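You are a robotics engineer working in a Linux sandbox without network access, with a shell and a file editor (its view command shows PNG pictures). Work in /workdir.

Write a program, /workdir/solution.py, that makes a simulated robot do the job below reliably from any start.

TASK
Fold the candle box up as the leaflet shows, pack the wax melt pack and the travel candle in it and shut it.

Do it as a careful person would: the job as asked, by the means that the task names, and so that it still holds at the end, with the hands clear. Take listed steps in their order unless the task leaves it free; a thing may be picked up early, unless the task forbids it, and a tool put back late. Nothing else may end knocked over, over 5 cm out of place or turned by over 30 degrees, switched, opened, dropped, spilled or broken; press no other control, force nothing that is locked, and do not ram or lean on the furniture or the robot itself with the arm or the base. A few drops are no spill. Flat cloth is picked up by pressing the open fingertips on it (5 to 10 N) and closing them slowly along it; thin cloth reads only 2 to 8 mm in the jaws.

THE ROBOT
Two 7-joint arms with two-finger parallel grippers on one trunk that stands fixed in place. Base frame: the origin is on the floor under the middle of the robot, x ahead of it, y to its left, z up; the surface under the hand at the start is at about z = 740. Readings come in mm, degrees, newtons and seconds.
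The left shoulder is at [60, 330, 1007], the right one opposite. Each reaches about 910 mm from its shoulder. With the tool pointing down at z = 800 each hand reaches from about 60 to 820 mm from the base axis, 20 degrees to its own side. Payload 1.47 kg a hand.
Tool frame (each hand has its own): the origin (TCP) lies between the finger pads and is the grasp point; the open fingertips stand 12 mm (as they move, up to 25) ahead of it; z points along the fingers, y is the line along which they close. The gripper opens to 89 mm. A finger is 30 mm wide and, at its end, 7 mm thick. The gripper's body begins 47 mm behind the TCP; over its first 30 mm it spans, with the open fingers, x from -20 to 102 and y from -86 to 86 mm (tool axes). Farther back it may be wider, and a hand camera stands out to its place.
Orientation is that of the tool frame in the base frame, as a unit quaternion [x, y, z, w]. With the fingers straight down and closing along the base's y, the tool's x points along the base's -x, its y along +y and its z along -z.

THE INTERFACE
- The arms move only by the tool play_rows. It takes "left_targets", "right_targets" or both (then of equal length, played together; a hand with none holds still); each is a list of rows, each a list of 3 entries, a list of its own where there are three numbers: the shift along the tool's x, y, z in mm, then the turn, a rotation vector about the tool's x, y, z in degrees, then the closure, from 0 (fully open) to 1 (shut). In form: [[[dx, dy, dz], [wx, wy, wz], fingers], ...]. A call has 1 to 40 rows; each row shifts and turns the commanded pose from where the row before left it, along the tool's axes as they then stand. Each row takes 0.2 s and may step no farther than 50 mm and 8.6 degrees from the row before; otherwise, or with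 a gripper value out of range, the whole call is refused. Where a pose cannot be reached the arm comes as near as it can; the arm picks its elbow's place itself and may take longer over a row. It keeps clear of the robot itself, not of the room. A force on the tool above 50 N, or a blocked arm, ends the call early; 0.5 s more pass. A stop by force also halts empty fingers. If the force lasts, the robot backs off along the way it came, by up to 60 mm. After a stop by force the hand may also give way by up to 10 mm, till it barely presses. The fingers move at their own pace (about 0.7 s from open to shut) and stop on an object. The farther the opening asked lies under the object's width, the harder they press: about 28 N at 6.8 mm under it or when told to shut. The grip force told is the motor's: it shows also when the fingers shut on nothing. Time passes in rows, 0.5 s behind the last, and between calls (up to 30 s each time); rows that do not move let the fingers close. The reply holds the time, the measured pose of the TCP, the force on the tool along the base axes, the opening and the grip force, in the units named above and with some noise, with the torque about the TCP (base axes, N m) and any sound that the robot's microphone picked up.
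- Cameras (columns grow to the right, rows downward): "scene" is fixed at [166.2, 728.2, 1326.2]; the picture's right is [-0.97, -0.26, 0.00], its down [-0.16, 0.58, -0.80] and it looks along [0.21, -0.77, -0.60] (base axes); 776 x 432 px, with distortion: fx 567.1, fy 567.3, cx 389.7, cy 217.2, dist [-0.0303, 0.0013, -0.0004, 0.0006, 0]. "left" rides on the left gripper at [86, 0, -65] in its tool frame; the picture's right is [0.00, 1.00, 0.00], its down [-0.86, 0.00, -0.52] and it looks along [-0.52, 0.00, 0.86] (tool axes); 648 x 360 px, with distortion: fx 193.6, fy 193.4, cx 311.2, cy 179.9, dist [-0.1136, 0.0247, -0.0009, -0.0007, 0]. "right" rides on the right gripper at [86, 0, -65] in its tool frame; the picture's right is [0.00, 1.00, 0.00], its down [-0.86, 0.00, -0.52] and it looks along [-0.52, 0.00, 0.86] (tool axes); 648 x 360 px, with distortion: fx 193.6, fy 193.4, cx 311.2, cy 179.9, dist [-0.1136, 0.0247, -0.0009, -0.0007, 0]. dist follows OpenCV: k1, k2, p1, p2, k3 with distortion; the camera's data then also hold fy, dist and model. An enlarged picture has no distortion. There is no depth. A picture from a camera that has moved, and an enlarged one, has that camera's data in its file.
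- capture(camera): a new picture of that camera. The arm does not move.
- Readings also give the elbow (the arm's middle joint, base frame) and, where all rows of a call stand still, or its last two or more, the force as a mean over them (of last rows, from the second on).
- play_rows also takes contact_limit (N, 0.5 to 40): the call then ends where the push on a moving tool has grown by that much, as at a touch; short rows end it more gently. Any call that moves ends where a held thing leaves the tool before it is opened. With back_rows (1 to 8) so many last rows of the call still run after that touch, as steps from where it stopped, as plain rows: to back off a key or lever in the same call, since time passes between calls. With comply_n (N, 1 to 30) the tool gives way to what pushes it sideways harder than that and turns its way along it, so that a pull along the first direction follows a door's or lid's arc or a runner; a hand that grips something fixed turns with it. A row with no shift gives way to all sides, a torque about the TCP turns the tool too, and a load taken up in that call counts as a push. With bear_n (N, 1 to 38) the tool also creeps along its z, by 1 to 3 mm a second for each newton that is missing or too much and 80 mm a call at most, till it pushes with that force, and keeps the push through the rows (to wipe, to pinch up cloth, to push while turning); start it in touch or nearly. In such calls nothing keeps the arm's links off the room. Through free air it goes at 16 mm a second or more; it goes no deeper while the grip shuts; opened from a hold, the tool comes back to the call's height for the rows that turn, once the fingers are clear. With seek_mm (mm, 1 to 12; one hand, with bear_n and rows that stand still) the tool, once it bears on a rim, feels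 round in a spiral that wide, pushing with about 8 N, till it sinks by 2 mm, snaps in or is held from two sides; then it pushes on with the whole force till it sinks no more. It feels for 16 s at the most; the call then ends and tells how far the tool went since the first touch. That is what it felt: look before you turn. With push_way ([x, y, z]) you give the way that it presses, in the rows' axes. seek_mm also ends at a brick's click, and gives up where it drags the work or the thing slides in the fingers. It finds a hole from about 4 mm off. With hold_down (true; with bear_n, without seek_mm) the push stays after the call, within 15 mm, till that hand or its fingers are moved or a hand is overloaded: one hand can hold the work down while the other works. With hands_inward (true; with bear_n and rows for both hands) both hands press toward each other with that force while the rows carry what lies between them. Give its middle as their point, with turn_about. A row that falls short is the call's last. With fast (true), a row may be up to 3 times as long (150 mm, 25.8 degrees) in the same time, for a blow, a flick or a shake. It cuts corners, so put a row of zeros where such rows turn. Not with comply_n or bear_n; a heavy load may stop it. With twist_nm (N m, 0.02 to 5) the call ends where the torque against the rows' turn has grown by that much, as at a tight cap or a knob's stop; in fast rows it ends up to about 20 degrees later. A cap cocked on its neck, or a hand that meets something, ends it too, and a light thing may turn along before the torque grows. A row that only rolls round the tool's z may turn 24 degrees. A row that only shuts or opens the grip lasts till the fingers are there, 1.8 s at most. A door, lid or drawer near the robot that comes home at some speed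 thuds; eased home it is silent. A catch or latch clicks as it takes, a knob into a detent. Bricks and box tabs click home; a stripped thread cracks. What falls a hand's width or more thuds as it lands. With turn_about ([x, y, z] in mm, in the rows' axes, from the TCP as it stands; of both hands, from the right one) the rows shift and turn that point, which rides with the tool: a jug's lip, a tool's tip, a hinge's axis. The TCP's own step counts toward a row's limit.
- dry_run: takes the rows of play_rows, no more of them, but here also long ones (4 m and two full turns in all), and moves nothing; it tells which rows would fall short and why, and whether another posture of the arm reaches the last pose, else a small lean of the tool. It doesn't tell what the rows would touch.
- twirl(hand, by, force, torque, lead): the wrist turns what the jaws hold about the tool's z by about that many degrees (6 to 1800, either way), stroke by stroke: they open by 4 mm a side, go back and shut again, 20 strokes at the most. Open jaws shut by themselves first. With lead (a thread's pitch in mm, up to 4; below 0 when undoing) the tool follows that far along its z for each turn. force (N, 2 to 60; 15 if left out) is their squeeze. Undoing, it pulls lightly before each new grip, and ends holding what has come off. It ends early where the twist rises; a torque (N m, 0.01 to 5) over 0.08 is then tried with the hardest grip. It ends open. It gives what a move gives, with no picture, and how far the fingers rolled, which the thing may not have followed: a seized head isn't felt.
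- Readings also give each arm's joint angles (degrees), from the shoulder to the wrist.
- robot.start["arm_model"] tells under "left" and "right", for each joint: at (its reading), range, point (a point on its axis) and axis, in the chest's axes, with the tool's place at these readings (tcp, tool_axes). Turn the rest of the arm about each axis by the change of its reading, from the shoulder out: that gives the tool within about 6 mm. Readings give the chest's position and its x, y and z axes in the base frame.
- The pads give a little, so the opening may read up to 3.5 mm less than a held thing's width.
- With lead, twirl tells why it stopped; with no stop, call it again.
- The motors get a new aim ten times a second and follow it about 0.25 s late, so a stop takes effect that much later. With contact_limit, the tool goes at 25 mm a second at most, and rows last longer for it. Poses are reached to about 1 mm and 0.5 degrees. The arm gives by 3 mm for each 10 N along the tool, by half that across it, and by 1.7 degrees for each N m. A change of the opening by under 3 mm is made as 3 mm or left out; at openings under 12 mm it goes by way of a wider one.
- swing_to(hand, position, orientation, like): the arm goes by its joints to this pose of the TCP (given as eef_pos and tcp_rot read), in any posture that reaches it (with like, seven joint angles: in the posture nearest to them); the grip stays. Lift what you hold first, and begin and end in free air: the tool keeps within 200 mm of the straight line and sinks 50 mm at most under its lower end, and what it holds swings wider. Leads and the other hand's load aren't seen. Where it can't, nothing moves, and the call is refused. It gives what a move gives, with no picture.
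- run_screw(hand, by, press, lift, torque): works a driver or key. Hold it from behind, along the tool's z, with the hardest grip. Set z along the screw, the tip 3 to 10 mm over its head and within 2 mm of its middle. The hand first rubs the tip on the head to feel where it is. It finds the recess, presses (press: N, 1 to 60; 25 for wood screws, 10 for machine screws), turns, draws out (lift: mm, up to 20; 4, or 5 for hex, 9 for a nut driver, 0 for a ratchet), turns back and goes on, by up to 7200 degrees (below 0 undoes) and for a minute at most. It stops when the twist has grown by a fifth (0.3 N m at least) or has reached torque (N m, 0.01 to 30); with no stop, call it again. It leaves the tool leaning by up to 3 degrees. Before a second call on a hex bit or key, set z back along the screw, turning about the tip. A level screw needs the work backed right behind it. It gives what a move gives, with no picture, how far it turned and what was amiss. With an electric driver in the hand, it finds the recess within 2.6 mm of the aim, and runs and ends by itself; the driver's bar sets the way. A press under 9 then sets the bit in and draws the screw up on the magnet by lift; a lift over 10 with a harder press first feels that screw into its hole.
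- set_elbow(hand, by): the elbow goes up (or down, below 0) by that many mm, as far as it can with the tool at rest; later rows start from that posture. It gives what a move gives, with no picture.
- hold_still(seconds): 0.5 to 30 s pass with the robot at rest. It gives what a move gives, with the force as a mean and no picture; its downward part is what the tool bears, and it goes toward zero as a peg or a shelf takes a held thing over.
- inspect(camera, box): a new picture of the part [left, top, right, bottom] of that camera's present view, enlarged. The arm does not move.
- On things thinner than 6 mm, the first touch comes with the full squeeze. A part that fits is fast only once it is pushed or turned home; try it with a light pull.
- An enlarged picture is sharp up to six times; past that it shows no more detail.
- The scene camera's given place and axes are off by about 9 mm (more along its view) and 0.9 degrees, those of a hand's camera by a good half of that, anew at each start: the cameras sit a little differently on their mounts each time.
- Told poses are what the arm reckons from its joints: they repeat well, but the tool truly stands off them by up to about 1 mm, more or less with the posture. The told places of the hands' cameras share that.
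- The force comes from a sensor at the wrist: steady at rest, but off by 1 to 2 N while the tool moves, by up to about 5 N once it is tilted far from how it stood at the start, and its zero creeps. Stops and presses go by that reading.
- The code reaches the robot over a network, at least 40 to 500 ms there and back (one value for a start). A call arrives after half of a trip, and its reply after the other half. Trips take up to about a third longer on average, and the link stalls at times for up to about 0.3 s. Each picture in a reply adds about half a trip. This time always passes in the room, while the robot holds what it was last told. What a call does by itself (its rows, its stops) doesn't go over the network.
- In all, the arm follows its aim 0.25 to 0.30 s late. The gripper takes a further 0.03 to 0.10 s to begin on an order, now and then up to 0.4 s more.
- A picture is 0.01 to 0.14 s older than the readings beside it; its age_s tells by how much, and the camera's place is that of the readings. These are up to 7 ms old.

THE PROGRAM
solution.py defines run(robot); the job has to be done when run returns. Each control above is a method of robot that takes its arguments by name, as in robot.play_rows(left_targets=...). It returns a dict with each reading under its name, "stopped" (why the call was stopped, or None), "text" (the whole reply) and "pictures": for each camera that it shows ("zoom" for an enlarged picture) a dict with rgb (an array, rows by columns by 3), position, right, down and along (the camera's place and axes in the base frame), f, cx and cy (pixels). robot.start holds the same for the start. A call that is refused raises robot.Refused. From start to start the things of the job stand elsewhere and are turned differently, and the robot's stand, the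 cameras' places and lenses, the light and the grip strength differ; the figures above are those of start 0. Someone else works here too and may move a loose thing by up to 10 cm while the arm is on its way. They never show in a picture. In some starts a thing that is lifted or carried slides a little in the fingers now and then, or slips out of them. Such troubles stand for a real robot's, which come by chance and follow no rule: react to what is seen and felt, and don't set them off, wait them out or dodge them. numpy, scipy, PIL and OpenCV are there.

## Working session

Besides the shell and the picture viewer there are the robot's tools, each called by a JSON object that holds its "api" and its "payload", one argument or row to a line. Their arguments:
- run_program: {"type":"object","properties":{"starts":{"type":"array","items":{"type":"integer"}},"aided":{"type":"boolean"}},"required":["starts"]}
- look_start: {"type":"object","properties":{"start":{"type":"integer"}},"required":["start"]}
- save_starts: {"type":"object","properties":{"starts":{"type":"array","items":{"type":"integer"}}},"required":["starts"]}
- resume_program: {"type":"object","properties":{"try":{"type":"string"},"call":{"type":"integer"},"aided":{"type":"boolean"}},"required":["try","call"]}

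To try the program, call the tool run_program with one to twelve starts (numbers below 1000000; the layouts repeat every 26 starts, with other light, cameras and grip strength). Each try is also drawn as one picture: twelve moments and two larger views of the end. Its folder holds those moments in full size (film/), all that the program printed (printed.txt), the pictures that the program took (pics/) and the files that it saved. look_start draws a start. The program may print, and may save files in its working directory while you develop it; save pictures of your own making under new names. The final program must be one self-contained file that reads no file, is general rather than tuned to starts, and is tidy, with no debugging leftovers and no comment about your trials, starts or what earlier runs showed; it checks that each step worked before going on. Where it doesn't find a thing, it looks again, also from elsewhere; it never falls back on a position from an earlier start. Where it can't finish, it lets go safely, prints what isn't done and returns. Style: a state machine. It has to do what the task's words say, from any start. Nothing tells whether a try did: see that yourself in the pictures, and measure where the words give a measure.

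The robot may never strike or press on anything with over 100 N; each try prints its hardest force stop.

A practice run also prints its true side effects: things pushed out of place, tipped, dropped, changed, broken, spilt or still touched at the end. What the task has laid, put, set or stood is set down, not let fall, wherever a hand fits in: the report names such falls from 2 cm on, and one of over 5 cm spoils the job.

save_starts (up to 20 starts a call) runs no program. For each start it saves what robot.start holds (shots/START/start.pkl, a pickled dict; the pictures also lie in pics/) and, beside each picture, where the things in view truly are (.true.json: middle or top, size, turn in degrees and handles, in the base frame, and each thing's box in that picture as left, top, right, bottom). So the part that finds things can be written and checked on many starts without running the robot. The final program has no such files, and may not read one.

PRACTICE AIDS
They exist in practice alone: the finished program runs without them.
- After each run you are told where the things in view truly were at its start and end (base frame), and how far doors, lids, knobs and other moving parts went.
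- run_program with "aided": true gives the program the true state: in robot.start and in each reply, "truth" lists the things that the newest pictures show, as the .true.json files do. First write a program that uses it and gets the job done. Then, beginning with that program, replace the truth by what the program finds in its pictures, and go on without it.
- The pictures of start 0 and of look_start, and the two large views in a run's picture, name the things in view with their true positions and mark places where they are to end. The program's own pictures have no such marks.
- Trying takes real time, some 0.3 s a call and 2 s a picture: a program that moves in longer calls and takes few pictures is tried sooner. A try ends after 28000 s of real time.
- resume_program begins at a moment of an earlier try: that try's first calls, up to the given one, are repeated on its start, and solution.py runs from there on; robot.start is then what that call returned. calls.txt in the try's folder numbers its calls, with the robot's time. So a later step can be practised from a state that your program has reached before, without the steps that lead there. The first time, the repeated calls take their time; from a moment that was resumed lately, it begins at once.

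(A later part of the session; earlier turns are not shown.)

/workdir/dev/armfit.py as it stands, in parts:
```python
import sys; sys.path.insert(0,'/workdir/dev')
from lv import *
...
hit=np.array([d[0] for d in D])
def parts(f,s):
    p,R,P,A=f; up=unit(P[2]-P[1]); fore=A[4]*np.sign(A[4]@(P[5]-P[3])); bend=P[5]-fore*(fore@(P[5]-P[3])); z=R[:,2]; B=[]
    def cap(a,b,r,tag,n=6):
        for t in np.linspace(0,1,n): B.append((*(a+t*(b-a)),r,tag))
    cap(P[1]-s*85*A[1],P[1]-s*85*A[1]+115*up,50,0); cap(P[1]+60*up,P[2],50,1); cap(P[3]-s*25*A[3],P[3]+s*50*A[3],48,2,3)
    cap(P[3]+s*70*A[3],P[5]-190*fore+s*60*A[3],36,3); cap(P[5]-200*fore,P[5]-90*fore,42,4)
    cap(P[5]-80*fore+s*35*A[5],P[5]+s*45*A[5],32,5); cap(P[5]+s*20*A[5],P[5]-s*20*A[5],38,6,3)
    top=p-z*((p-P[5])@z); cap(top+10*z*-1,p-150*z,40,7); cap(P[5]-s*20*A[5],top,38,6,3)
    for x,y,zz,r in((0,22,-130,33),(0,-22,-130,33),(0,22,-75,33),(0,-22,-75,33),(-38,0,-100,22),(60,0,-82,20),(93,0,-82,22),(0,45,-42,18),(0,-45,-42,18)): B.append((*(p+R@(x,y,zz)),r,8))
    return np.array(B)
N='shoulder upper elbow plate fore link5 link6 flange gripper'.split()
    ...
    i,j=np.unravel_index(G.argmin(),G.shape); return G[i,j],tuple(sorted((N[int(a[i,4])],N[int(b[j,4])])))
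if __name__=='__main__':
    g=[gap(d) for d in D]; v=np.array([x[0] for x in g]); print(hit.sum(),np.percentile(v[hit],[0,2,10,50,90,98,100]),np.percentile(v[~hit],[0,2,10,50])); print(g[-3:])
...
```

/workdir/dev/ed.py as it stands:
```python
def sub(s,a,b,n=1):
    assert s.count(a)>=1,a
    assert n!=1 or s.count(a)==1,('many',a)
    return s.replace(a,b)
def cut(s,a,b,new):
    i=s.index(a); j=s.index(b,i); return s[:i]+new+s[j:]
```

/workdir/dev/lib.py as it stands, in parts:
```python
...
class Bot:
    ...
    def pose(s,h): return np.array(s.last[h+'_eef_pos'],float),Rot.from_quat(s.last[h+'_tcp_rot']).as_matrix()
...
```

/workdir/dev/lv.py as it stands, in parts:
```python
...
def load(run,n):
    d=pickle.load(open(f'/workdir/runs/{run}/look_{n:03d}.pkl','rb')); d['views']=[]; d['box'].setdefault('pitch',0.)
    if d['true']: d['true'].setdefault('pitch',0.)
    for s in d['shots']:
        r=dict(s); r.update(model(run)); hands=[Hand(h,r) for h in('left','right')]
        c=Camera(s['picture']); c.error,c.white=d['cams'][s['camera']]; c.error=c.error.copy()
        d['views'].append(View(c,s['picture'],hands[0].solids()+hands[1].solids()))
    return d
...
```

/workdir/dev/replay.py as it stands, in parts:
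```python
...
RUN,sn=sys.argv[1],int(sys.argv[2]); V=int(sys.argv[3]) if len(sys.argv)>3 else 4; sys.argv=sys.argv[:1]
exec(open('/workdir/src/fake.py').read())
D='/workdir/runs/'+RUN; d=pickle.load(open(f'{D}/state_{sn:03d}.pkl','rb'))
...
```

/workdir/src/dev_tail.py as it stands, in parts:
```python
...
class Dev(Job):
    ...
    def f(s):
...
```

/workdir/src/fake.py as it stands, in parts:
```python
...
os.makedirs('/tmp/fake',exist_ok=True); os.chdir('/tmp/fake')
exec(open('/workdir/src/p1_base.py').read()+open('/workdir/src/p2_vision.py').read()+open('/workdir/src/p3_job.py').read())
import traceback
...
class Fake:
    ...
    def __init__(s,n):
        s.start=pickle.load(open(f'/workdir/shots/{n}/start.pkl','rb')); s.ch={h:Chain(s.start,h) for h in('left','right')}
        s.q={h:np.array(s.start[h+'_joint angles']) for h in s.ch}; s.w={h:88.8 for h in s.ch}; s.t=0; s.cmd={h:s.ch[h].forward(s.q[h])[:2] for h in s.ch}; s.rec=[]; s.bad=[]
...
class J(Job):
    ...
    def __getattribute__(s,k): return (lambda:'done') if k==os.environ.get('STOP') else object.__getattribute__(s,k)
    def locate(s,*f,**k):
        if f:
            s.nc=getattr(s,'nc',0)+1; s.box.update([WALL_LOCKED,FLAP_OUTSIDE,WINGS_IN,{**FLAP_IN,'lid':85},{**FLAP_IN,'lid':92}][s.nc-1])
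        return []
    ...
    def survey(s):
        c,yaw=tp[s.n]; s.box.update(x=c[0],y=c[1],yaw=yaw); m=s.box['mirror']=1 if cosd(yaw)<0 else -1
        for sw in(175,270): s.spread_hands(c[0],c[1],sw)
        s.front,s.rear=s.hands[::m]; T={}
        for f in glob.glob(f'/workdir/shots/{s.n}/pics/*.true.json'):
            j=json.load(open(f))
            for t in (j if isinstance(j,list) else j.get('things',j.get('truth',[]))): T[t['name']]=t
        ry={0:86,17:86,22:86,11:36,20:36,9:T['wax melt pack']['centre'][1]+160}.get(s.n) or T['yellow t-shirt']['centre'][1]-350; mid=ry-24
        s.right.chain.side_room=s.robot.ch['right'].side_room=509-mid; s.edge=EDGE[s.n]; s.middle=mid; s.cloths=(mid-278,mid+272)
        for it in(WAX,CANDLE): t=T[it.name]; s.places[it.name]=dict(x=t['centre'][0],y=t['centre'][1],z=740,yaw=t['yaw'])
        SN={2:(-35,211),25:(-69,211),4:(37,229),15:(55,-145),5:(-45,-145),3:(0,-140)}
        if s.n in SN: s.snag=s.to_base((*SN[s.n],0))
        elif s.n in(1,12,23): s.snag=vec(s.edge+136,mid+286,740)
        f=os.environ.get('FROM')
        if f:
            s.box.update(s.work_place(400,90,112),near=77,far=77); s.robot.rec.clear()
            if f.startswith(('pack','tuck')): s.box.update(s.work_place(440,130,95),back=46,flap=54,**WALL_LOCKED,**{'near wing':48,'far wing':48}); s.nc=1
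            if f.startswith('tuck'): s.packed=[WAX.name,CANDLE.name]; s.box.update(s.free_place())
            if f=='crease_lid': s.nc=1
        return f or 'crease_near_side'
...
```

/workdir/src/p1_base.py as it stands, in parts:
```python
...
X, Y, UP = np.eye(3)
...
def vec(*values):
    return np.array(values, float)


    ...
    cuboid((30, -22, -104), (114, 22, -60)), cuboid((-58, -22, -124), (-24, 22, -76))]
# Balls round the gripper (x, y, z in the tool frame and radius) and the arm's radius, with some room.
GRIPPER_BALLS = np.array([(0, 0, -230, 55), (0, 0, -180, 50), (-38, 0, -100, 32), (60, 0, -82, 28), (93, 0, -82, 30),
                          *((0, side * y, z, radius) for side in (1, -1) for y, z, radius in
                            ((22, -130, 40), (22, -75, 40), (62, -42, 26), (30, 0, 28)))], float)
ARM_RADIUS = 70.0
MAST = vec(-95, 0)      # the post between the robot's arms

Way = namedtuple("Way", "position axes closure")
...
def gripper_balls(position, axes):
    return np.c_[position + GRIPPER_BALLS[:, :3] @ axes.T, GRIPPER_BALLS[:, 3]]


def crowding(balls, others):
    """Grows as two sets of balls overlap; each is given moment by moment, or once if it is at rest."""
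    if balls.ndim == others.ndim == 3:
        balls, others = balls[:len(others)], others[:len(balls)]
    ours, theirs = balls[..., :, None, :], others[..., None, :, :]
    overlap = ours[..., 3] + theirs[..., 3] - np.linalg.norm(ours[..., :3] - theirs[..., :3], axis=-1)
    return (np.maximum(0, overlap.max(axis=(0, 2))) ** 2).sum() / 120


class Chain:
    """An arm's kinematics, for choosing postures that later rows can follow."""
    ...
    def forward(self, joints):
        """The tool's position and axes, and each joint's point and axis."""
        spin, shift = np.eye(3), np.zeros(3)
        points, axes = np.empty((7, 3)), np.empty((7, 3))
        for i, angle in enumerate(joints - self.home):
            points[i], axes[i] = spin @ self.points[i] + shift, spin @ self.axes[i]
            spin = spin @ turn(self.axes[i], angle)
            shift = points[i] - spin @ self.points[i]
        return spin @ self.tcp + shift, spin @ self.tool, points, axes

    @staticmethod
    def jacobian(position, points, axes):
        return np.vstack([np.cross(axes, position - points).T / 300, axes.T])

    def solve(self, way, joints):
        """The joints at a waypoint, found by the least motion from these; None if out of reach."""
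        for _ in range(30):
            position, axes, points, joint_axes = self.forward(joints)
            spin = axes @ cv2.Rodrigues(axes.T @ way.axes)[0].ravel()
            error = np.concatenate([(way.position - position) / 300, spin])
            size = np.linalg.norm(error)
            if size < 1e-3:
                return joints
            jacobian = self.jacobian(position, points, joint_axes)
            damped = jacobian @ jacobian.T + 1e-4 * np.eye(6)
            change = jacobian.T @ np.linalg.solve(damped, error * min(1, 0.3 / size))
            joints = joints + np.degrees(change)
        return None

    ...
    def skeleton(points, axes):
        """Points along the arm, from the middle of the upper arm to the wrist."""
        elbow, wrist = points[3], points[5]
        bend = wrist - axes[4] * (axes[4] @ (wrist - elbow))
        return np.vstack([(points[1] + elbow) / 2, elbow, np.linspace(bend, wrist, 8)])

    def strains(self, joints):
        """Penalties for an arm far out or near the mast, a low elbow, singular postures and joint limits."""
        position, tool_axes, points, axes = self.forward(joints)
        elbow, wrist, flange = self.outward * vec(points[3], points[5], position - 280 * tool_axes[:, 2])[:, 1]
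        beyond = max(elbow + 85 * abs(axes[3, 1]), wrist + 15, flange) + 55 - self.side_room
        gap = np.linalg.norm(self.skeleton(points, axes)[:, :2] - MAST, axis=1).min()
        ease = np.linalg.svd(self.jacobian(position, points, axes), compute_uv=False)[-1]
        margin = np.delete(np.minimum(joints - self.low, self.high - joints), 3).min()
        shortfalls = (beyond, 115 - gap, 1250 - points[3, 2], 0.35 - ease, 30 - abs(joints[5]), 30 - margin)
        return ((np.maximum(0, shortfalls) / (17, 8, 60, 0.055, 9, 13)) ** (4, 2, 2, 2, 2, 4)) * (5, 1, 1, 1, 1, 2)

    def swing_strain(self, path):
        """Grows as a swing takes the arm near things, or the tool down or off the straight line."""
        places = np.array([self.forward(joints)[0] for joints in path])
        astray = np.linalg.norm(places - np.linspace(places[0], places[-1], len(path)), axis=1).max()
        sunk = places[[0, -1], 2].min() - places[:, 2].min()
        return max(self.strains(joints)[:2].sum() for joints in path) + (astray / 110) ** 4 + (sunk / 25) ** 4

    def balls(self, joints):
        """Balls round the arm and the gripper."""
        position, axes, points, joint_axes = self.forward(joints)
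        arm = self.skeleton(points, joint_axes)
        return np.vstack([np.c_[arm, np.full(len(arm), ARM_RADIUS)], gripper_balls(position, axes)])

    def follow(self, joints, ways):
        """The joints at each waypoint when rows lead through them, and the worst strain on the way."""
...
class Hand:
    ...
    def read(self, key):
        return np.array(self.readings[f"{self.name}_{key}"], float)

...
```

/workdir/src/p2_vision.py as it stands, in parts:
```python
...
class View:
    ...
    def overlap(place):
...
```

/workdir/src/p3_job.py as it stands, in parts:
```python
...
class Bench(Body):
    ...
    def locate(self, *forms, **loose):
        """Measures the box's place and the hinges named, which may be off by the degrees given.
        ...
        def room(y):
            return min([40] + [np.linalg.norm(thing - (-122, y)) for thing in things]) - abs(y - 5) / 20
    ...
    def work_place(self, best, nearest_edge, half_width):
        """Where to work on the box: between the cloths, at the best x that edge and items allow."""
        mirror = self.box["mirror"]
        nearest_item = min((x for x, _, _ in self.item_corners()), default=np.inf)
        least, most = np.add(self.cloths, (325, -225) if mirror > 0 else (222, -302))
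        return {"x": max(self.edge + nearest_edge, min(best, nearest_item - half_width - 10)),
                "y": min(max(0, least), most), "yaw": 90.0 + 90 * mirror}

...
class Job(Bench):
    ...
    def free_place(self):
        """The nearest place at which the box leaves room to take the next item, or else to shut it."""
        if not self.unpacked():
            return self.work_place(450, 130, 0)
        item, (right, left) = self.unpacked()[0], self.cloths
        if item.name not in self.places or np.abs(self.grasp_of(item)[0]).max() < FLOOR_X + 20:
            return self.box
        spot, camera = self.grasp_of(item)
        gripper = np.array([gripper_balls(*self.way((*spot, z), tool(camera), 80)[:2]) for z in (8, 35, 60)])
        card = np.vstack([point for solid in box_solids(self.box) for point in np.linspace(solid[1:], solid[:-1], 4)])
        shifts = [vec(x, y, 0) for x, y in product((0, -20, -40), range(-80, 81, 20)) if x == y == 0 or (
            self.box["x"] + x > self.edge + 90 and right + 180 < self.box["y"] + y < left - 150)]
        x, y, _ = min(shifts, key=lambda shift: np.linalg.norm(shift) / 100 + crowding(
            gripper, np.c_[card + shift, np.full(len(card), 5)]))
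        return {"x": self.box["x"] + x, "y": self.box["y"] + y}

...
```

{"api": "resume_program", "payload": {
  "try": "072_start167",
  "call": 256,
  "aided": true
}}

```text
start 167: the program ran to its end; ended at 578 s after 32 calls; force stops 0; side effects: none; picture: runs/074_start167/film.png
truly, at the start (base frame, mm): candle box middle [427.0, 68.0, 741.0], turned -176.0 degrees; wax melt pack middle [583.0, -178.0, 752.0], turned -92.0 degrees; candle box inside top [427.0, 66.0, 743.0], turned -176.0 degrees; travel candle middle [569.0, 170.0, 754.0], turned -93.0 degrees; pink tray middle [680.0, -373.0, 754.0], turned -90.0 degrees; towel middle [419.0, -311.0, 759.0], its own corners [[326.0, -314.0, 741.0], [409.0, -355.0, 741.0], [543.0, -332.0, 741.0], [490.0, -306.0, 772.0]], 20% lying open; candle box lid flap middle [442.0, -168.0, 741.0], turned to 0.0 degrees (shut 90.0, open 0.0); candle box left lid wing middle [516.0, -92.0, 741.0], turned to 0.0 degrees (shut 90.0, open 0.0); candle box inner wall middle [418.0, 197.0, 741.0], turned to 0.0 degrees (shut 90.0, open 0.0); candle box wall top middle [420.0, 174.0, 741.0], turned to 0.0 degrees (shut 90.0, open 0.0); box leaflet middle [745.0, -3.0, 873.0], turned -90.0 degrees; candle box front wall middle [421.0, 151.0, 741.0], turned to -0.0 degrees (shut 90.0, open 0.0); candle box lid middle [437.0, -94.0, 741.0], turned to -0.0 degrees (shut 90.0, open 0.0); candle box right front ear middle [333.0, 147.0, 741.0], turned to -0.0 degrees (shut 90.0, open 0.0); yellow t-shirt middle [390.0, 386.0, 768.0], its own corners (two of the hem, then the upper outer ends) [[327.0, 404.0, 742.0], [356.0, 317.0, 742.0], [386.0, 290.0, 741.0], [346.0, 468.0, 741.0]], the middle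 of its top edge [490.0, 365.0, 742.0], 20% lying open; candle box left front ear middle [509.0, 158.0, 741.0], turned to -0.0 degrees (shut 90.0, open 0.0)
truly, at the end (base frame, mm): candle box middle [432.0, 67.0, 741.0], turned -179.0 degrees; candle box lid flap middle [431.0, 126.0, 817.0], turned to 54.5 degrees (shut 90.0, open 0.0); candle box lid middle [432.0, 59.0, 803.0], turned to 67.3 degrees (shut 90.0, open 0.0); candle box wall top middle [431.0, 128.0, 781.0], turned to 77.0 degrees (shut 90.0, open 0.0); candle box right lid wing middle [367.0, 65.0, 790.0], turned to 86.2 degrees (shut 90.0, open 0.0); candle box inner wall middle [431.0, 125.0, 763.0], turned to 101.7 degrees (shut 90.0, open 0.0); candle box front wall middle [431.0, 132.0, 761.0], turned to 89.4 degrees (shut 90.0, open 0.0); candle box right side middle [363.0, 66.0, 761.0], turned to 88.9 degrees (shut 90.0, open 0.0); candle box left lid wing middle [498.0, 67.0, 790.0], turned to 85.6 degrees (shut 90.0, open 0.0); candle box left side middle [502.0, 69.0, 761.0], turned to 88.2 degrees (shut 90.0, open 0.0); candle box back wall middle [433.0, 4.0, 761.0], turned to 90.6 degrees (shut 90.0, open 0.0); box leaflet middle [745.0, -3.0, 873.0], turned -90.0 degrees; yellow t-shirt middle [390.0, 386.0, 768.0], its own corners (two of the hem, then the upper outer ends) [[327.0, 404.0, 742.0], [356.0, 317.0, 742.0], [386.0, 290.0, 741.0], [346.0, 468.0, 741.0]], the middle of its top edge [490.0, 365.0, 742.0], 20% lying open; towel middle [419.0, -311.0, 759.0], its own corners [[326.0, -314.0, 741.0], [409.0, -355.0, 741.0], [543.0, -332.0, 741.0], [490.0, -306.0, 772.0]], 20% lying open; folded yellow t-shirt middle [670.0, 378.0, 771.0], turned -89.0 degrees; pink tray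 middle [680.0, -373.0, 754.0], turned -90.0 degrees
truly, parts that move: candle box lid flap turns from 90 (shut) to 0 (open) degrees: 0 at the start, 0 to 99 on the way, 54.5 at the end; candle box left lid wing turns from 90 (shut) to 0 (open) degrees: 0 at the start, -0.6 to 95 on the way, 85.6 at the end; candle box inner wall turns from 90 (shut) to 0 (open) degrees: 0 at the start, 0 to 121.3 on the way, 101.7 at the end; candle box wall top turns from 90 (shut) to 0 (open) degrees: 0 at the start, -0.1 to 81.9 on the way, 77 at the end; candle box front wall turns from 90 (shut) to 0 (open) degrees: -0 at the start, -0.4 to 91.6 on the way, 89.4 at the end; candle box lid turns from 90 (shut) to 0 (open) degrees: -0 at the start, -0.5 to 67.3 on the way, 67.3 at the end; candle box right front ear turns from 90 (shut) to 0 (open) degrees: -0 at the start, -0.2 to 143.3 on the way, 89.5 at the end; candle box left front ear turns from 90 (shut) to 0 (open) degrees: -0 at the start, -0.2 to 141.7 on the way, 89.5 at the end
The box is folded, packed and shut.
```

```bash
cd /workdir; cut -c1-230 runs/074_start167/log.txt | head -32; grep -h "stopped in" runs/06[5-9]*/log.txt runs/073*/log.txt | grep "LID" | cut -c1-420 | head -5
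```

```text
wall clock 22:50:43
== tuck_wings #254 t512 real0 
#255 t515 L1644 K 
#256 t520 L1645 K 
#257 t522 L1645 F 
#258 t524 L1645 Fswing 
#259 t525 L1645 F 
 loc1 0.84 [-0.2 0.8 0 ] back 47/46 lid -1/0
#262 t528 L1647 F 
#263 t530 L1647 Fbear F[-2.3 0.7 -10.1]@[45 -56 45] 
 loc2 0.87 [-0.6 0.8 0.1] 
#266 t533 L1649 K F[-1.8 0.3 -9.8]@[45 -56 45] 
#267 t535 L1650 K F[-2.1 0.7 -9.6]@[45 -56 45] 
#268 t540 L1651 K F[-1.9 0.4 -9.8]@[45 -56 45] K[0.9 -1.3 0.1]@[-43 13 89] LW=49 LID=39 LBE=90 BW=91 
#269 t542 L1653 F RBE=90 candle[398 55 757] box[2 -3 0 0 0] 
#270 t543 L1654 F box[2 -3 0 0 0] 
#271 t546 L1655 F F[-0 -1.7 -1.5]@[97 5 84] lq[0 -20 64 164 52 2 18] LW=47 LID=36 t pack[455 55 755] candle[397 59 757] box[2 -8 0 0 0] 
#272 t548 L1656 FK F[-6.9 -0.9 -1.5]@[78 4 83] K[6.2 -0.7 0 ]@[-27 13 89] lq[-5 -17 65 162 49 0 17] RW=95 LW=85 box[1 -9 0 0 0] 
#273 t550 L1659 FK F[-4.2 -1.5 -2.6]@[79 -1 75] K[4 -0 0.7]@[-28 8 84] lq[-22 -33 85 158 85 14 -10] RW=92 LID=40 LW=82 box[1 -9 0 0 0] stopped in row 4 (right hand): the held thing left the tool; the commanded pose is now the meas
#274 t553 L1659 FK F[-5.3 -0.4 -1.7]@[76 -11 51] K[5.7 -0.8 -1.3]@[-26 -5 64] w81.1 lq[-32 -31 94 156 100 12 -24] LID=62 RW=99 LW=89 box[0 -9 0 1 0] 
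#275 t555 L1661 FK F[0.5 -1.4 -1 ]@[93 -11 52] lq[-25 -30 92 158 100 10 -21] LW=85 RW=86 box[0 -10 0 1 0] 
#276 t557 L1662 F F[0.1 -1.5 -0.8]@[124 -21 153] box[0 -10 0 1 0] 
#277 t558 L1663 K F[0.3 -1.6 -0.8]@[123 -21 154] K[0.4 -0.5 -2.4]@[-41 -8 55] LID=67 box[0 -10 0 1 0] 
#278 t565 L1664 wait F[-0 -1.4 -0.6]@[123 -21 154] K[0.1 0.2 -1.5]@[-40 -8 55] box[0 -10 0 1 0] 
#279 t567 L1665 K F[0.1 -1.3 -1.1]@[123 -21 154] box[0 -10 0 1 0] 
#280 t568 L1666 K F[0.3 -1.6 -0.5]@[123 -21 154] box[0 -10 0 1 0] 
== check_lid #280 t568 real145 
#281 t571 L1671 K box[0 -10 0 1 0] 
#282 t572 L1671 F F[-0.3 -1.3 -0.8]@[124 -21 214] box[0 -10 0 1 0] 
#283 t577 L1671 Fswing box[0 -10 0 1 0] 
#284 t578 L1671 F box[0 -10 0 1 0] 
 loc3 0.95 [-0.7 -0.4 -0.1] back 90/91 lid 68/67 flap 55/54 near wing 86/86 flap 55/54
#61 t116 L1194 K w2.9 K[-0.3 -0.1 -3 ]@[-41 215 13] LS=83 FL=4 RW=-2 LID=1 BW=-1 box[0 0 4 1 2] stopped in row 10 (left hand): the force on the tool changed by as much as was asked; the commanded pose now lies on the row's lin
#295 t627 L1643 FK F[-2.9 0 -1.2]@[80 -4 69] K[4.2 0.5 1.6]@[-27 3 82] lq[-43 -26 108 146 62 7 15] LID=46 RW=92 LW=82 t pack[462 -41 755] candle[405 -39 757] box[1 -5 0 1 0] stopped in row 6 (right hand): the held thing left the tool; the commanded pose is now the measured one
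#310 t587 L1643 FK F[-4.3 -0.1 -1.8]@[78 0 76] K[3.7 -0.4 3.2]@[-28 9 84] lq[-24 -32 85 156 85 15 -12] LID=42 RW=92 box[-1 -3 0 0 0] stopped in row 4 (right hand): the held thing left the tool; the commanded pose is now the measured one
#294 t590 L1643 FK F[-4.2 0.4 0.5]@[79 -1 72] K[3.9 0.9 0.4]@[-28 6 82] lq[-42 -26 107 146 60 7 16] LID=47 RW=93 LW=82 stopped in row 5 (right hand): the held thing left the tool; the commanded pose is now the measured one
#285 t563 L1643 FK F[-4.5 -1.2 -2.4]@[79 0 75] K[3.1 0.5 1.5]@[-29 7 85] LID=44 RW=92 LW=81 box[0 -3 0 1 0] stopped in row 4 (right hand): the held thing left the tool; the commanded pose is now the measured one
```

```bash
cd /workdir
for f in runs/06[2-9]*/log.txt runs/07[34]*/log.txt; do awk -v f=$f '/== tuck_wings/{on=1;s=""} /== check_lid/{if(on)print substr(f,6,13),s; on=0} on&&/^#/{n++; if(match($0,/box\[[-0-9 ]*\]/)){split(substr($0,RSTART+4,RLENGTH-5),a," "); s=s" "a[2]}; if(match($0,/lq\[[-0-9 ]*\]/)&&/RW=9/){split(substr($0,RSTART+3,RLENGTH-4),a," "); s=s"(j4 "a[4]")"}}' $f; done | cut -c1-120
```

```text
062_start26/l  -3 -3 -7 -8(j4 159) -9 -8 -9 -10 -10 -10 -10 -10
062_start33/l  2 3 2 2 2 -2 -2 -3 -3(j4 159) -4 -4 -6 -6 -7 -7 -7 -7
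062_start34/l  -3 -3 -4 -4 -5 -6 -7 -7 -8 -8 -8 -8
062_start42/l 
062_start42/l  -3 -3 -3 -5 -7 -7 -8 -8 -8 -8
062_start43/l  -1 -1 -1 -1 -1 -1 -1
062_start43/l  -1 -1 -1 -1 -1 -1 -1 -1 -1
062_start46/l  -2 -2 -2 -2 -2 -2 -2 -3 -3 -3 -5 -6 -6 -7 -7 -7 -7
063_start40/l  1 1 1 1 -3 -3 -4 -4(j4 161) -4 -5 -7 -7 -8 -8 -8 -8
063_start50/l  1 1 1 1 1 1 1 1 1 1 1 1 0 0 -1 -2 -3 -4 -4 -5 -5 -5 -5
065_start29/l  -2 -2 -3 -4(j4 145) -5(j4 146) -5 -6 -7 -7 -7 -7 -7
065_start31/l  -3 -3 -3 -3 -3 -3 -3 -2 -2 -2 -2 -2 -3 -3 -3 -3(j4 161) -3(j4 156) -5(j4 155) -7 -7 -7 -7 -7 -7
065_start32/l  0(j4 145)(j4 146) -2(j4 146) -4 -4 -5 -5 -5 -5
065_start35/l  1 1 1 1 1 0 0 -1 -1 -1 -1 -3 -3 -4 -5 -5 -5 -5 -5 -5
065_start41/l  -2 -3 -4 -4 -5 -5 -5 -5
065_start44/l  1 1 1 1 1 1 1 0 0 0 0 -2 -2 -2 -3(j4 163) -3(j4 163) -5 -6 -6 -7 -7 -7 -7
065_start45/l  0 0 0 0 0 0 0 -2 -2 -3(j4 159) -3 -4(j4 154) -5 -6 -7 -7 -7 -7
065_start47/l  -1 0 0 0 -1 -1 -1 -1 -2 -3 -5 -5 -6 -6 -6 -6
065_start49/l  2 2 1 0 -3 -3 -4 -4 -4 -4
069_start52/l  -2 -2 -3 -3(j4 166) -3(j4 166) -4 -6 -6 -7 -7 -7 -7
069_start53/l  -3 -3(j4 166) -3(j4 167) -5 -6 -7 -8 -8 -8 -8
069_start59/l  -2 -2 -3 -3(j4 164) -5 -7 -7 -7 -7 -7 -7
069_start60/l  0 0 0 0 0 0 0 -2 -3(j4 145) -4(j4 146) -5 -5 -7 -7 -7 -7
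069_start62/l (j4 167) -2 -3(j4 171) -5 -5 -6 -6 -6 -6
069_start63/l  -2 -2(j4 160) -3 -5 -6 -6 -7 -7 -7 -7
069_start64/l  0 0 0 0 0 -2 -2 -3 -4(j4 166) -4(j4 167) -5(j4 169) -7 -8 -9 -9 -9 -9
069_start65/l  -3 -3 -4 -5(j4 165) -6(j4 165) -6 -7 -8 -8 -8 -8 -8
069_start72/l  1 1 1 1 1 2 2 -2 -2 -3 -4 -5 -5 -5 -5 -5 -5
073_start167/  -3 -3 -4 -4(j4 162) -5 -5 -6 -6 -7 -7 -7 -7
074_start167/  -3 -3 -8 -9(j4 162) -9(j4 158) -9(j4 156) -10 -10 -10 -10 -10 -10
```

```bash
cd /workdir; cat dev/allfake.sh; sed -n 86,90p src/fake.py | cut -c1-300; grep -h "^#.*box\[" runs/073_start166/log.txt | awk '{print}' | sed -n '1,200p' | grep -o "box\[[^]]*\]" | uniq | tr '\n' ' ' | cut -c1-900; echo; python - <<'EOF'
import pickle,glob
for run in ('073_start166','073_start167','069_start59','069_start62','069_start52'):
    print(run,[(d['state'][:10],round(d['box']['x']),round(d['box']['y']),round(d['box']['yaw']%360)) for d in (pickle.load(open(f,'rb')) for f in sorted(glob.glob(f'/workdir/runs/{run}/state_*.pkl'))[1:10])])
EOF
```

```text
cd /workdir; export OMP_NUM_THREADS=1; python src/fake.py 0 1 2 3 4 5 6 7 8 9 10 11 12 > /tmp/f1.txt 2>&1 & python src/fake.py 13 14 15 16 17 18 19 20 21 22 23 24 25 > /tmp/f2.txt 2>&1; wait; cat /tmp/f1.txt /tmp/f2.txt | grep -v "folded, packed" | head -20; python dev/rep.py | cut -c1-${1:-200}
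Hand.width=property(lambda s: float(s.read('grip_width'))+(4 if 45<s.read('grip_width')<51 else 0))
for n in map(int,sys.argv[1:]):
    r=Fake(n); r.sw=[]; j=J(r); j.n=n; j.run()
    pickle.dump(dict(rec=r.rec,bad=r.bad,sw=r.sw,t=r.t,middle=j.middle,mirror=j.box['mirror']),open(f'/tmp/fake/rec{n}.pkl','wb'))
box[12 -1 39 0 34] box[0 0 10 0 8] box[2 -2 1 1 0] box[-1 2 0 1 0] box[-1 -2 1 0 0] box[-13 0 44 0 37] box[-14 0 44 0 37] box[-2 0 18 0 15] box[-1 1 18 0 14] box[-1 -2 0 0 0] box[-1 -2 0 -1 0] box[-1 -2 0 0 0] box[-2 -2 1 0 0] box[-1 -2 0 0 0] box[-1 -2 1 0 0] box[0 -2 1 0 0] box[-2 -1 1 0 0] box[-2 -1 1 1 0] box[5 -2 34 0 21] box[5 -1 34 0 21] box[5 -2 34 0 21] box[-2 -1 1 -1 0] box[-2 -1 0 -1 0] box[-3 -5 0 1 0] box[-2 -9 1 2 0] box[-2 -9 0 2 0] box[-2 1 0 2 0] box[5 -32 1 3 0] 

073_start166 [('crease_nea', 365, 157, 211), ('fold_near_', 367, 161, 211), ('crease_far', 366, 160, 213), ('fold_far_s', 395, 108, 180), ('fold_front', 396, 110, 180), ('fold_back_', 395, 110, 180), ('fold_front', 395, 110, 180), ('check_fron', 398, 118, 183)]
073_start167 [('crease_nea', 426, 66, 184), ('fold_near_', 428, 69, 184), ('crease_far', 430, 68, 185), ('fold_far_s', 401, 59, 180), ('fold_front', 402, 58, 180), ('fold_back_', 403, 58, 180), ('fold_front', 403, 59, 180), ('check_fron', 406, 67, 182), ('crease_lid', 399, 64, 182)]
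069_start59 [('crease_nea', 318, 141, 195), ('fold_near_', 319, 144, 195), ('crease_far', 320, 144, 195), ('fold_far_s', 365, 106, 180), ('fold_front', 366, 107, 180), ('fold_back_', 366, 107, 180), ('fold_front', 366, 107, 181), ('check_fron', 367, 116, 182), ('crease_lid', 363, 114, 182)]
069_start62 [('crease_nea', 364, 159, 211), ('fold_near_', 365, 162, 211), ('crease_far', 366, 161, 212), ('fold_far_s', 395, 112, 180), ('fold_front', 396, 114, 180), ('fold_back_', 396, 113, 180), ('fold_front', 395, 113, 181), ('check_fron', 395, 123, 182), ('crease_lid', 391, 120, 182)]
069_start52 [('crease_nea', 325, 134, 188), ('fold_near_', 326, 137, 188), ('crease_far', 328, 136, 189), ('fold_far_s', 336, 108, 180), ('fold_front', 336, 109, 180), ('fold_back_', 335, 108, 179), ('fold_front', 334, 106, 180), ('check_fron', 336, 116, 182), ('crease_lid', 332, 116, 182)]
```

```bash
cd /workdir; cat > dev/rep.py <<'EOF'
"report on fake records: worst cases per state"
import sys,pickle,glob; sys.path.insert(0,'/workdir/dev')
exec(open('/workdir/src/p1_base.py').read())
src=open('/workdir/dev/armfit.py').read(); exec(src[src.index('def parts'):src.index('def gap')])
from multiprocessing import Pool
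np.set_printoptions(precision=0,suppress=True,linewidth=200)
def gap(a,b,skip=None):
    G=np.linalg.norm(a[:,None,:3]-b[None,:,:3],axis=2)-a[:,None,3]-b[None,:,3]+1000*((a[:,None,4]==8)&(b[None,:,4]==8))
    i,j=np.unravel_index(G.argmin(),G.shape); return G[i,j],N[int(a[i,4])][:4],N[int(b[j,4])][:4]
def one(f):
    d=pickle.load(open(f,'rb')); n=int(f.split('rec')[1][:-4]); st=pickle.load(open(f'/workdir/shots/{n%26}/start.pkl','rb')); ch=[Chain(st,h) for h in('left','right')]; out={}
    def put(*k,v,x): out[k]=min(out.get(k,(1e9,)),(round(float(v)),n,x))
    last=[None,None]; S=[None,None]
    for i,(state,line,ql,qr,wl,wr) in enumerate(d['rec']):
        if i%2 and i+1<len(d['rec']) and d['rec'][i+1][1]==line: continue
        for k,(q,w) in enumerate(((ql,wl),(qr,wr))):
            if last[k] is not None and np.array_equal(last[k],q): continue
            last[k]=q; F=ch[k].forward(q); S[k]=parts(F,1-2*k); m=np.minimum(q-ch[k].low,ch[k].high-q); t='LR'[k]
            if line>0:
                put(state,'lim',v=m.min(),x=f'{t}{m.argmin()+1}:{line}'); put(state,'j4',v=180-q[3],x=f'{t}:{line}')
                own=np.vstack([S[k][S[k][:,4]<=1],[(*(F[2][1]-z*UP),60,0) for z in(0,80,160,240)]]); g=gap(own,S[k][S[k][:,4]>=5]); put(state,'self',v=g[0],x=f'{t}{g[2]}:{line}')
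            put(state,'mast',v=np.linalg.norm(ch[k].skeleton(*F[2:])[:,:2]-MAST,axis=1).min(),x=f'{t}:{line}')
            if k: pp,RR,P,A=F; put(state,'wall',v=551-d['middle']-(max(-P[3,1]+85*abs(A[3,1]),-P[5,1]+15,-(pp-280*RR[:,2])[1])+55),x=f':{line}')
        g=gap(*S); put(state,'gap' if line>0 else 'swinggap',v=g[0],x=f'{g[1]}-{g[2]}:{line}')
    return out,d,n
if __name__=='__main__':
    R=Pool(2).map(one,sorted(glob.glob('/tmp/fake/rec*.pkl'))); T={}
    for out,d,n in R:
        for k,v in out.items(): T.setdefault(k,[]).append(v)
    LIM=dict(mast=88,lim=12,j4=10,wall=20,gap=22,swinggap=0,self=30)
    for k,v in T.items():
        v=sorted(v); b=[x for x in v if x[0]<LIM[k[1]]]
        if b: print(k[0],k[1],len(b),' '.join('%d#%d(%s)'%x for x in b[:5]))
    for o,d,n in R:
        if d['bad']: print('UNREACHABLE',n,sorted(set(d['bad'])))
    print(len(R),'t',np.mean([d['t'] for o,d,n in R]),'swings',np.mean([len(d['sw']) for o,d,n in R]))
EOF
python dev/rep.py | cut -c1-170
python - <<'EOF'
import sys; sys.path.insert(0,'/workdir/dev')
from rep import *
st=pickle.load(open('/workdir/shots/11/start.pkl','rb')); c=Chain(st,'left')
for q in([0,-20,64,164,52,2,18],):
    q=vec(*q); p,R,P,A=c.forward(q)
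    for dy in(0,25,53):
        path,_=c.follow(q,[Way(p,R,0),Way(p+(-18,dy,0),R,0)]); F=c.forward(path[-1]); S=parts(F,1)
        print(dy,path[-1],F[2][5],gap(S[S[:,4]<=1],S[S[:,4]>=5]),c.strains(path[-1]), c.high[3])
EOF
```

```text
survey wall 4 12#4(:-818) 13#11(:-815) 17#5(:-817) 17#21(:-815)
crease_near_side gap 2 10#13(flan-grip:264) 13#16(link-flan:264)
fold_near_side self 2 3#9(Llink:401) 24#25(Rlink:424)
fold_near_side mast 5 67#25(R:425) 68#0(R:425) 83#6(L:401) 83#7(R:402) 84#19(R:402)
fold_near_side gap 1 -29#18(shou-flan:400)
crease_far_side mast 1 76#9(L:354)
crease_far_side gap 3 -6#22(link-flan:349) -4#18(shou-flan:349) 21#21(link-flan:363)
fold_far_side mast 1 87#0(R:423)
fold_front_ears lim 3 7#0(L4:458) 11#7(L4:435) 11#13(L4:435)
fold_front_ears j4 1 6#0(L:458)
fold_front_wall lim 2 10#3(R4:530) 10#8(R4:520)
fold_front_wall j4 2 9#3(R:530) 9#8(R:520)
fold_front_wall mast 7 68#23(R:509) 77#5(R:522) 78#11(R:509) 81#2(L:532) 82#19(R:473)
fold_front_wall gap 17 -4#10(link-grip:514) -2#0(link-grip:537) 1#18(link-grip:514) 3#19(link-grip:514) 7#2(grip-link:537)
fold_front_wall wall 1 19#4(:493)
crease_lid wall 3 16#7(:572) 17#13(:572) 19#12(:572)
tuck_wings lim 9 8#22(L4:772) 9#14(L4:765) 10#0(L4:795) 10#1(L4:772) 10#7(L4:772)
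tuck_wings j4 9 7#22(L:772) 8#14(L:765) 9#0(L:795) 9#1(L:772) 9#7(L:772)
tuck_wings self 18 -26#22(Llink:772) -24#14(Llink:772) -19#0(Llink:795) -19#1(Llink:772) -19#7(Llink:772)
tuck_wings mast 15 77#9(L:769) 80#23(L:769) 81#4(R:792) 85#15(L:792) 85#21(L:769)
free_blank lim 1 2#3(R7:337)
26 t 588.1153846153852 swings 10.115384615384615
0 [  0. -20.  64. 164.  52.   2.  18.] [ 156.  131. 1026.] (np.float64(31.18962104433433), 'shou', 'link') [ 0.  0.  0. 11. 10.  0.] 181.0
25 [ 11. -25.  56. 169.  58.   4.  15.] [ 137.  152. 1027.] (np.float64(20.36867221966682), 'shou', 'link') [ 0.  0.  0. 11.  8.  0.] 181.0
53 [ 17. -28.  48. 173.  60.   5.  10.] [ 136.  174. 1028.] (np.float64(19.27960128790788), 'shou', 'link') [ 0.  0.  0. 14.  8.  0.] 181.0
```

```bash
cd /workdir; cp src/p1_base.py dev/p1_before_075.py; cat > /tmp/e.py <<'EOF'
exec(open('/workdir/dev/ed.py').read())
s=open('/workdir/src/p1_base.py').read()
s=sub(s,"""# Balls round the gripper (x, y, z in the tool frame and radius) and the arm's radius, with some room.
GRIPPER_BALLS = np.array([(0, 0, -230, 55), (0, 0, -180, 50), (-38,""","""# Balls round the gripper: x, y, z in the tool frame and radius.
GRIPPER_BALLS = np.array([(0, 0, -240, 50), (0, 0, -205, 50), (0, 0, -170, 50), (-38,""")
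s=sub(s,"ARM_RADIUS = 70.0\n","""# Balls round an arm: the link (upper arm, forearm, hand), the share of its length, the offset to the
# outer side along the axis of the joint at which the link bulges, and the radius with room to spare.
ARM_BALLS = np.array([(0, 0, -85, 75), (0, 0.2, -85, 75), (0, 0.4, -85, 75), (0, 0.4, 0, 75), (0, 0.8, 0, 75),
                      (1, 0, -15, 75), (1, 0, 60, 70), (1, 0.25, 65, 62), (1, 0.5, 55, 62), (1, 0.5, 0, 68),
                      (1, 0.65, 0, 68), (2, -0.8, 20, 62), (2, -0.4, 42, 58), (2, 0, 45, 58), (2, 0, 0, 62)])
""")
s=cut(s,"    @staticmethod\n    def skeleton(points, axes):","    def strains(self, joints):",'''    def limbs(self, position, tool_axes, points, axes):
        """Balls round the arm, from the shoulder to the wrist."""
''')
open('/tmp/p1.py','w').write(s)
EOF
grep -n "skeleton\|ARM_RADIUS\|GRIPPER_BALLS\|crowding\|strains(" src/p*.py | cut -c1-170
```

```text
src/p1_base.py:73:GRIPPER_BALLS = np.array([(0, 0, -230, 55), (0, 0, -180, 50), (-38, 0, -100, 32), (60, 0, -82, 28), (93, 0, -82, 30),
src/p1_base.py:76:ARM_RADIUS = 70.0
src/p1_base.py:116:    return np.c_[position + GRIPPER_BALLS[:, :3] @ axes.T, GRIPPER_BALLS[:, 3]]
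src/p1_base.py:119:def crowding(balls, others):
src/p1_base.py:174:    def skeleton(points, axes):
src/p1_base.py:180:    def strains(self, joints):
src/p1_base.py:185:        gap = np.linalg.norm(self.skeleton(points, axes)[:, :2] - MAST, axis=1).min()
src/p1_base.py:196:        return max(self.strains(joints)[:2].sum() for joints in path) + (astray / 110) ** 4 + (sunk / 25) ** 4
src/p1_base.py:201:        arm = self.skeleton(points, joint_axes)
src/p1_base.py:202:        return np.vstack([np.c_[arm, np.full(len(arm), ARM_RADIUS)], gripper_balls(position, axes)])
src/p1_base.py:206:        worst, here, path = self.strains(joints), ways[0], []
src/p1_base.py:213:                    worst = np.maximum(worst, 500 if reached is None else self.strains(joints))
src/p1_base.py:230:                if (self.strains(joints).sum() < 50 and np.all((self.low < joints) & (joints < self.high))
src/p1_base.py:298:                                np.array([chain.balls(at)[:-len(GRIPPER_BALLS)] for at in path])))
src/p1_base.py:426:        return [course._replace(cost=course.cost + crowding(course.limbs, gripper))
src/p1_base.py:437:            costs = [our.cost + (0 if other_is_free else crowding(our.transit, standing))
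src/p1_base.py:438:                     + min(their.cost + crowding(our.limbs, their.limbs) for their in theirs) for our in ours]
src/p1_base.py:447:            if crowding(transit, hand.chain.balls(joints)) < 2:
src/p1_base.py:451:            self.take_course(hand, way, sorted(courses, key=lambda course: course.cost + crowding(
src/p1_base.py:452:                transit, course.transit[-1]) + crowding(course.transit, transit[0])))
src/p3_job.py:643:        x, y, _ = min(shifts, key=lambda shift: np.linalg.norm(shift) / 100 + crowding(
```

```bash
cd /workdir; cat > /tmp/e.py <<'EOF'
exec(open('/workdir/dev/ed.py').read())
s=open('/workdir/dev/p1_before_075.py').read()
s=cut(s,"# Balls round the gripper (x, y, z","MAST =","""# Balls round the gripper, with some room: x, y, z in the tool frame and the radius.
GRIPPER_BALLS = np.array([(0, 0, -240, 50), (0, 0, -205, 50), (0, 0, -170, 50),
                          (-38, 0, -100, 32), (60, 0, -82, 28), (93, 0, -82, 30),
                          *((0, side * y, z, radius) for side in (1, -1) for y, z, radius in
                            ((22, -130, 42), (22, -75, 42), (62, -42, 26), (30, 0, 28)))], float)
# Balls round an arm, with more room: the link (upper arm, elbow, forearm, wrist), the percentage
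# of its length, the offset to the arm's outer side and the radius.
ARM_BALLS = np.array([(0, 0, -85, 76), (0, 20, -85, 76), (0, 40, -85, 76), (0, 40, 0, 76), (0, 80, 0, 76),
                      (1, 0, -25, 74), (1, 0, 50, 74), (1, 45, 65, 62), (1, 90, 55, 62),
                      (2, 45, 0, 68), (2, 60, 0, 68), (2, 75, 0, 68), (2, 85, 40, 58), (2, 100, 45, 58),
                      (3, 0, 0, 64), (3, 0, -20, 64), (3, 50, -10, 64)])
""")
s=sub(s,"return (np.maximum(0, overlap.max(axis=(0, 2))) ** 2).sum() / 120","return ((np.maximum(0, overlap.max(axis=(0, 2))) / 13) ** 3).sum()")
s=cut(s,"    @staticmethod\n    def skeleton(points, axes):","    def swing_strain(",'''    def limbs(self, position, tool_axes, points, axes):
        """Balls round the arm, from the shoulder to the wrist."""
        shoulder, elbow, wrist = points[[1, 3, 5]]
        bend = wrist - axes[4] * (axes[4] @ (wrist - elbow))
        starts = np.array([shoulder, elbow, bend, wrist])
        ends = np.array([points[2], (bend + wrist) / 2, wrist, position - 247 * tool_axes[:, 2]])
        link, percent, offset, radius = ARM_BALLS.T
        return np.c_[starts[link] + (ends - starts)[link] * percent[:, None] / 100
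                     + self.outward * axes[[1, 3, 5, 5]][link] * offset[:, None], radius]

    def strains(self, joints):
        """Penalties for an arm far out, near the mast or its shoulder, a low elbow, singularities and limits."""
        position, tool_axes, points, axes = pose = self.forward(joints)
        elbow, wrist, flange = self.outward * vec(points[3], points[5], position - 280 * tool_axes[:, 2])[:, 1]
        beyond = max(elbow + 85 * abs(axes[3, 1]), wrist + 15, flange) + 55 - self.side_room
        limbs = self.limbs(*pose)
        gap = (np.linalg.norm(limbs[:, :2] - MAST, axis=1) - limbs[:, 3]).min()
        cramp = np.linalg.norm(limbs[-5:, None, :3] - limbs[:5, :3], axis=-1).min()
        ease = np.linalg.svd(self.jacobian(position, points, axes), compute_uv=False)[-1]
        margin = np.delete(np.minimum(joints - self.low, self.high - joints), 3).min()
        shortfalls = (beyond, 47 - gap, 140 - cramp, 1250 - points[3, 2], 0.35 - ease, 30 - abs(joints[5]), 30 - margin)
        return ((np.maximum(0, shortfalls) / (17, 8, 13, 60, 0.055, 9, 13)) ** (4, 2, 3, 2, 2, 2, 4)
                * (5, 1, 1, 1, 1, 1, 2))

''')
s=sub(s,"""        position, axes, points, joint_axes = self.forward(joints)
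        arm = self.skeleton(points, joint_axes)
        return np.vstack([np.c_[arm, np.full(len(arm), ARM_RADIUS)], gripper_balls(position, axes)])
""","""        pose = self.forward(joints)
        return np.vstack([self.limbs(*pose), gripper_balls(*pose[:2])])
""")
s=sub(s,"np.array([chain.balls(at)[:-len(GRIPPER_BALLS)] for at in path])))","np.array([chain.limbs(*chain.forward(at)) for at in path])))")
open('/workdir/src/p1_base.py','w').write(s)
s=open('/workdir/dev/rep.py').read()
s=sub(s,"np.linalg.norm(ch[k].skeleton(*F[2:])[:,:2]-MAST,axis=1).min()","(np.linalg.norm(S[k][:,:2]-MAST,axis=1)-S[k][:,3]).min()-25")
s=sub(s,"mast=88","mast=18")
open('/workdir/dev/rep.py','w').write(s)
s=open('/workdir/src/fake.py').read()
s=sub(s,"s.start=pickle.load(open(f'/workdir/shots/{n}/start.pkl','rb'))","s.start=pickle.load(open(f'/workdir/shots/{n%26}/start.pkl','rb'))")
s=sub(s,"r=Fake(n); r.sw=[]; j=J(r); j.n=n; j.run()","r=Fake(n); r.sw=[]; j=J(r); j.n=n%26; j.rng=np.random.default_rng(n); j.noise=n>=26; j.run()")
s=sub(s,"s.cloths=(mid-278,mid+272)\n","s.cloths=(mid-278,mid+272)\n        if s.noise: s.cloths=(mid+s.rng.uniform(-306,-256),mid+s.rng.uniform(262,284)); s.right.chain.side_room=506-sum(s.cloths)/2; s.edge+=s.rng.uniform(-3,5)\n")
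s=sub(s,"    def locate(s,*f,**k):\n","    def locate(s,*f,**k):\n        if s.noise: s.box.update({key:s.box[key]+s.rng.normal(0,sd) for key,sd in(('x',1.5),('y',2),('yaw',.6))})\n")
open('/workdir/src/fake.py','w').write(s)
s=open('/workdir/src/p3_job.py').read()
s=sub(s,"return self.work_place(450, 130, 0)","return self.work_place(min(480, self.edge + 255), 130, 0)")
open('/workdir/src/p3_job.py','w').write(s)
EOF
python /tmp/e.py; cat > dev/allfake.sh <<'EOF'
# allfake.sh [first] : 26 fake runs from that number on
cd /workdir; export OMP_NUM_THREADS=1; F=${1:-0}; [ -z "$KEEP" ] && rm -f /tmp/fake/rec*.pkl
python src/fake.py $(seq $F $((F+12))) > /tmp/f1.txt 2>&1 & python src/fake.py $(seq $((F+13)) $((F+25))) > /tmp/f2.txt 2>&1; wait; cat /tmp/f1.txt /tmp/f2.txt | grep -v "folded, packed\|^room" | head -20; python dev/rep.py | cut -c1-170
EOF
time sh dev/allfake.sh 26
```

```text
survey wall 4 12#30(:-827) 13#37(:-827) 17#31(:-827) 17#47(:-827)
crease_near_side gap 1 2#43(fore-flan:268)
fold_near_side lim 3 2#50(L7:414) 8#35(L4:411) 9#32(L7:414)
fold_near_side j4 1 7#35(L:411)
fold_near_side self 1 28#51(Rlink:411)
fold_near_side mast 4 -3#33(R:415) -2#26(R:415) 13#31(R:414) 15#39(R:414)
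crease_far_side lim 3 -1#50(L1:362) 8#46(R4:362) 10#27(R7:362)
crease_far_side j4 1 7#46(R:362)
fold_far_side lim 1 11#50(L1:411)
fold_front_ears lim 1 7#26(L4:448)
fold_front_ears j4 1 6#26(L:448)
fold_front_wall lim 1 11#34(R4:520)
fold_front_wall self 1 24#29(Rlink:520)
fold_front_wall mast 1 13#37(R:520)
fold_front_wall gap 5 12#30(grip-link:527) 18#28(grip-link:528) 18#51(grip-link:528) 19#46(grip-link:528) 21#34(flan-grip:527)
crease_lid wall 1 18#39(:585)
tuck_wings lim 2 11#26(L4:785) 11#39(L4:778)
tuck_wings self 4 21#51(Rlink:778) 25#28(Rlink:778) 27#42(Llink:778) 29#31(Llink:778)
UNREACHABLE 50 [('crease_lid', 588, 'right')]
26 t 673.7923076923083 swings 12.076923076923077
real	5m52.780s
user	11m25.144s
sys	0m0.687s
```

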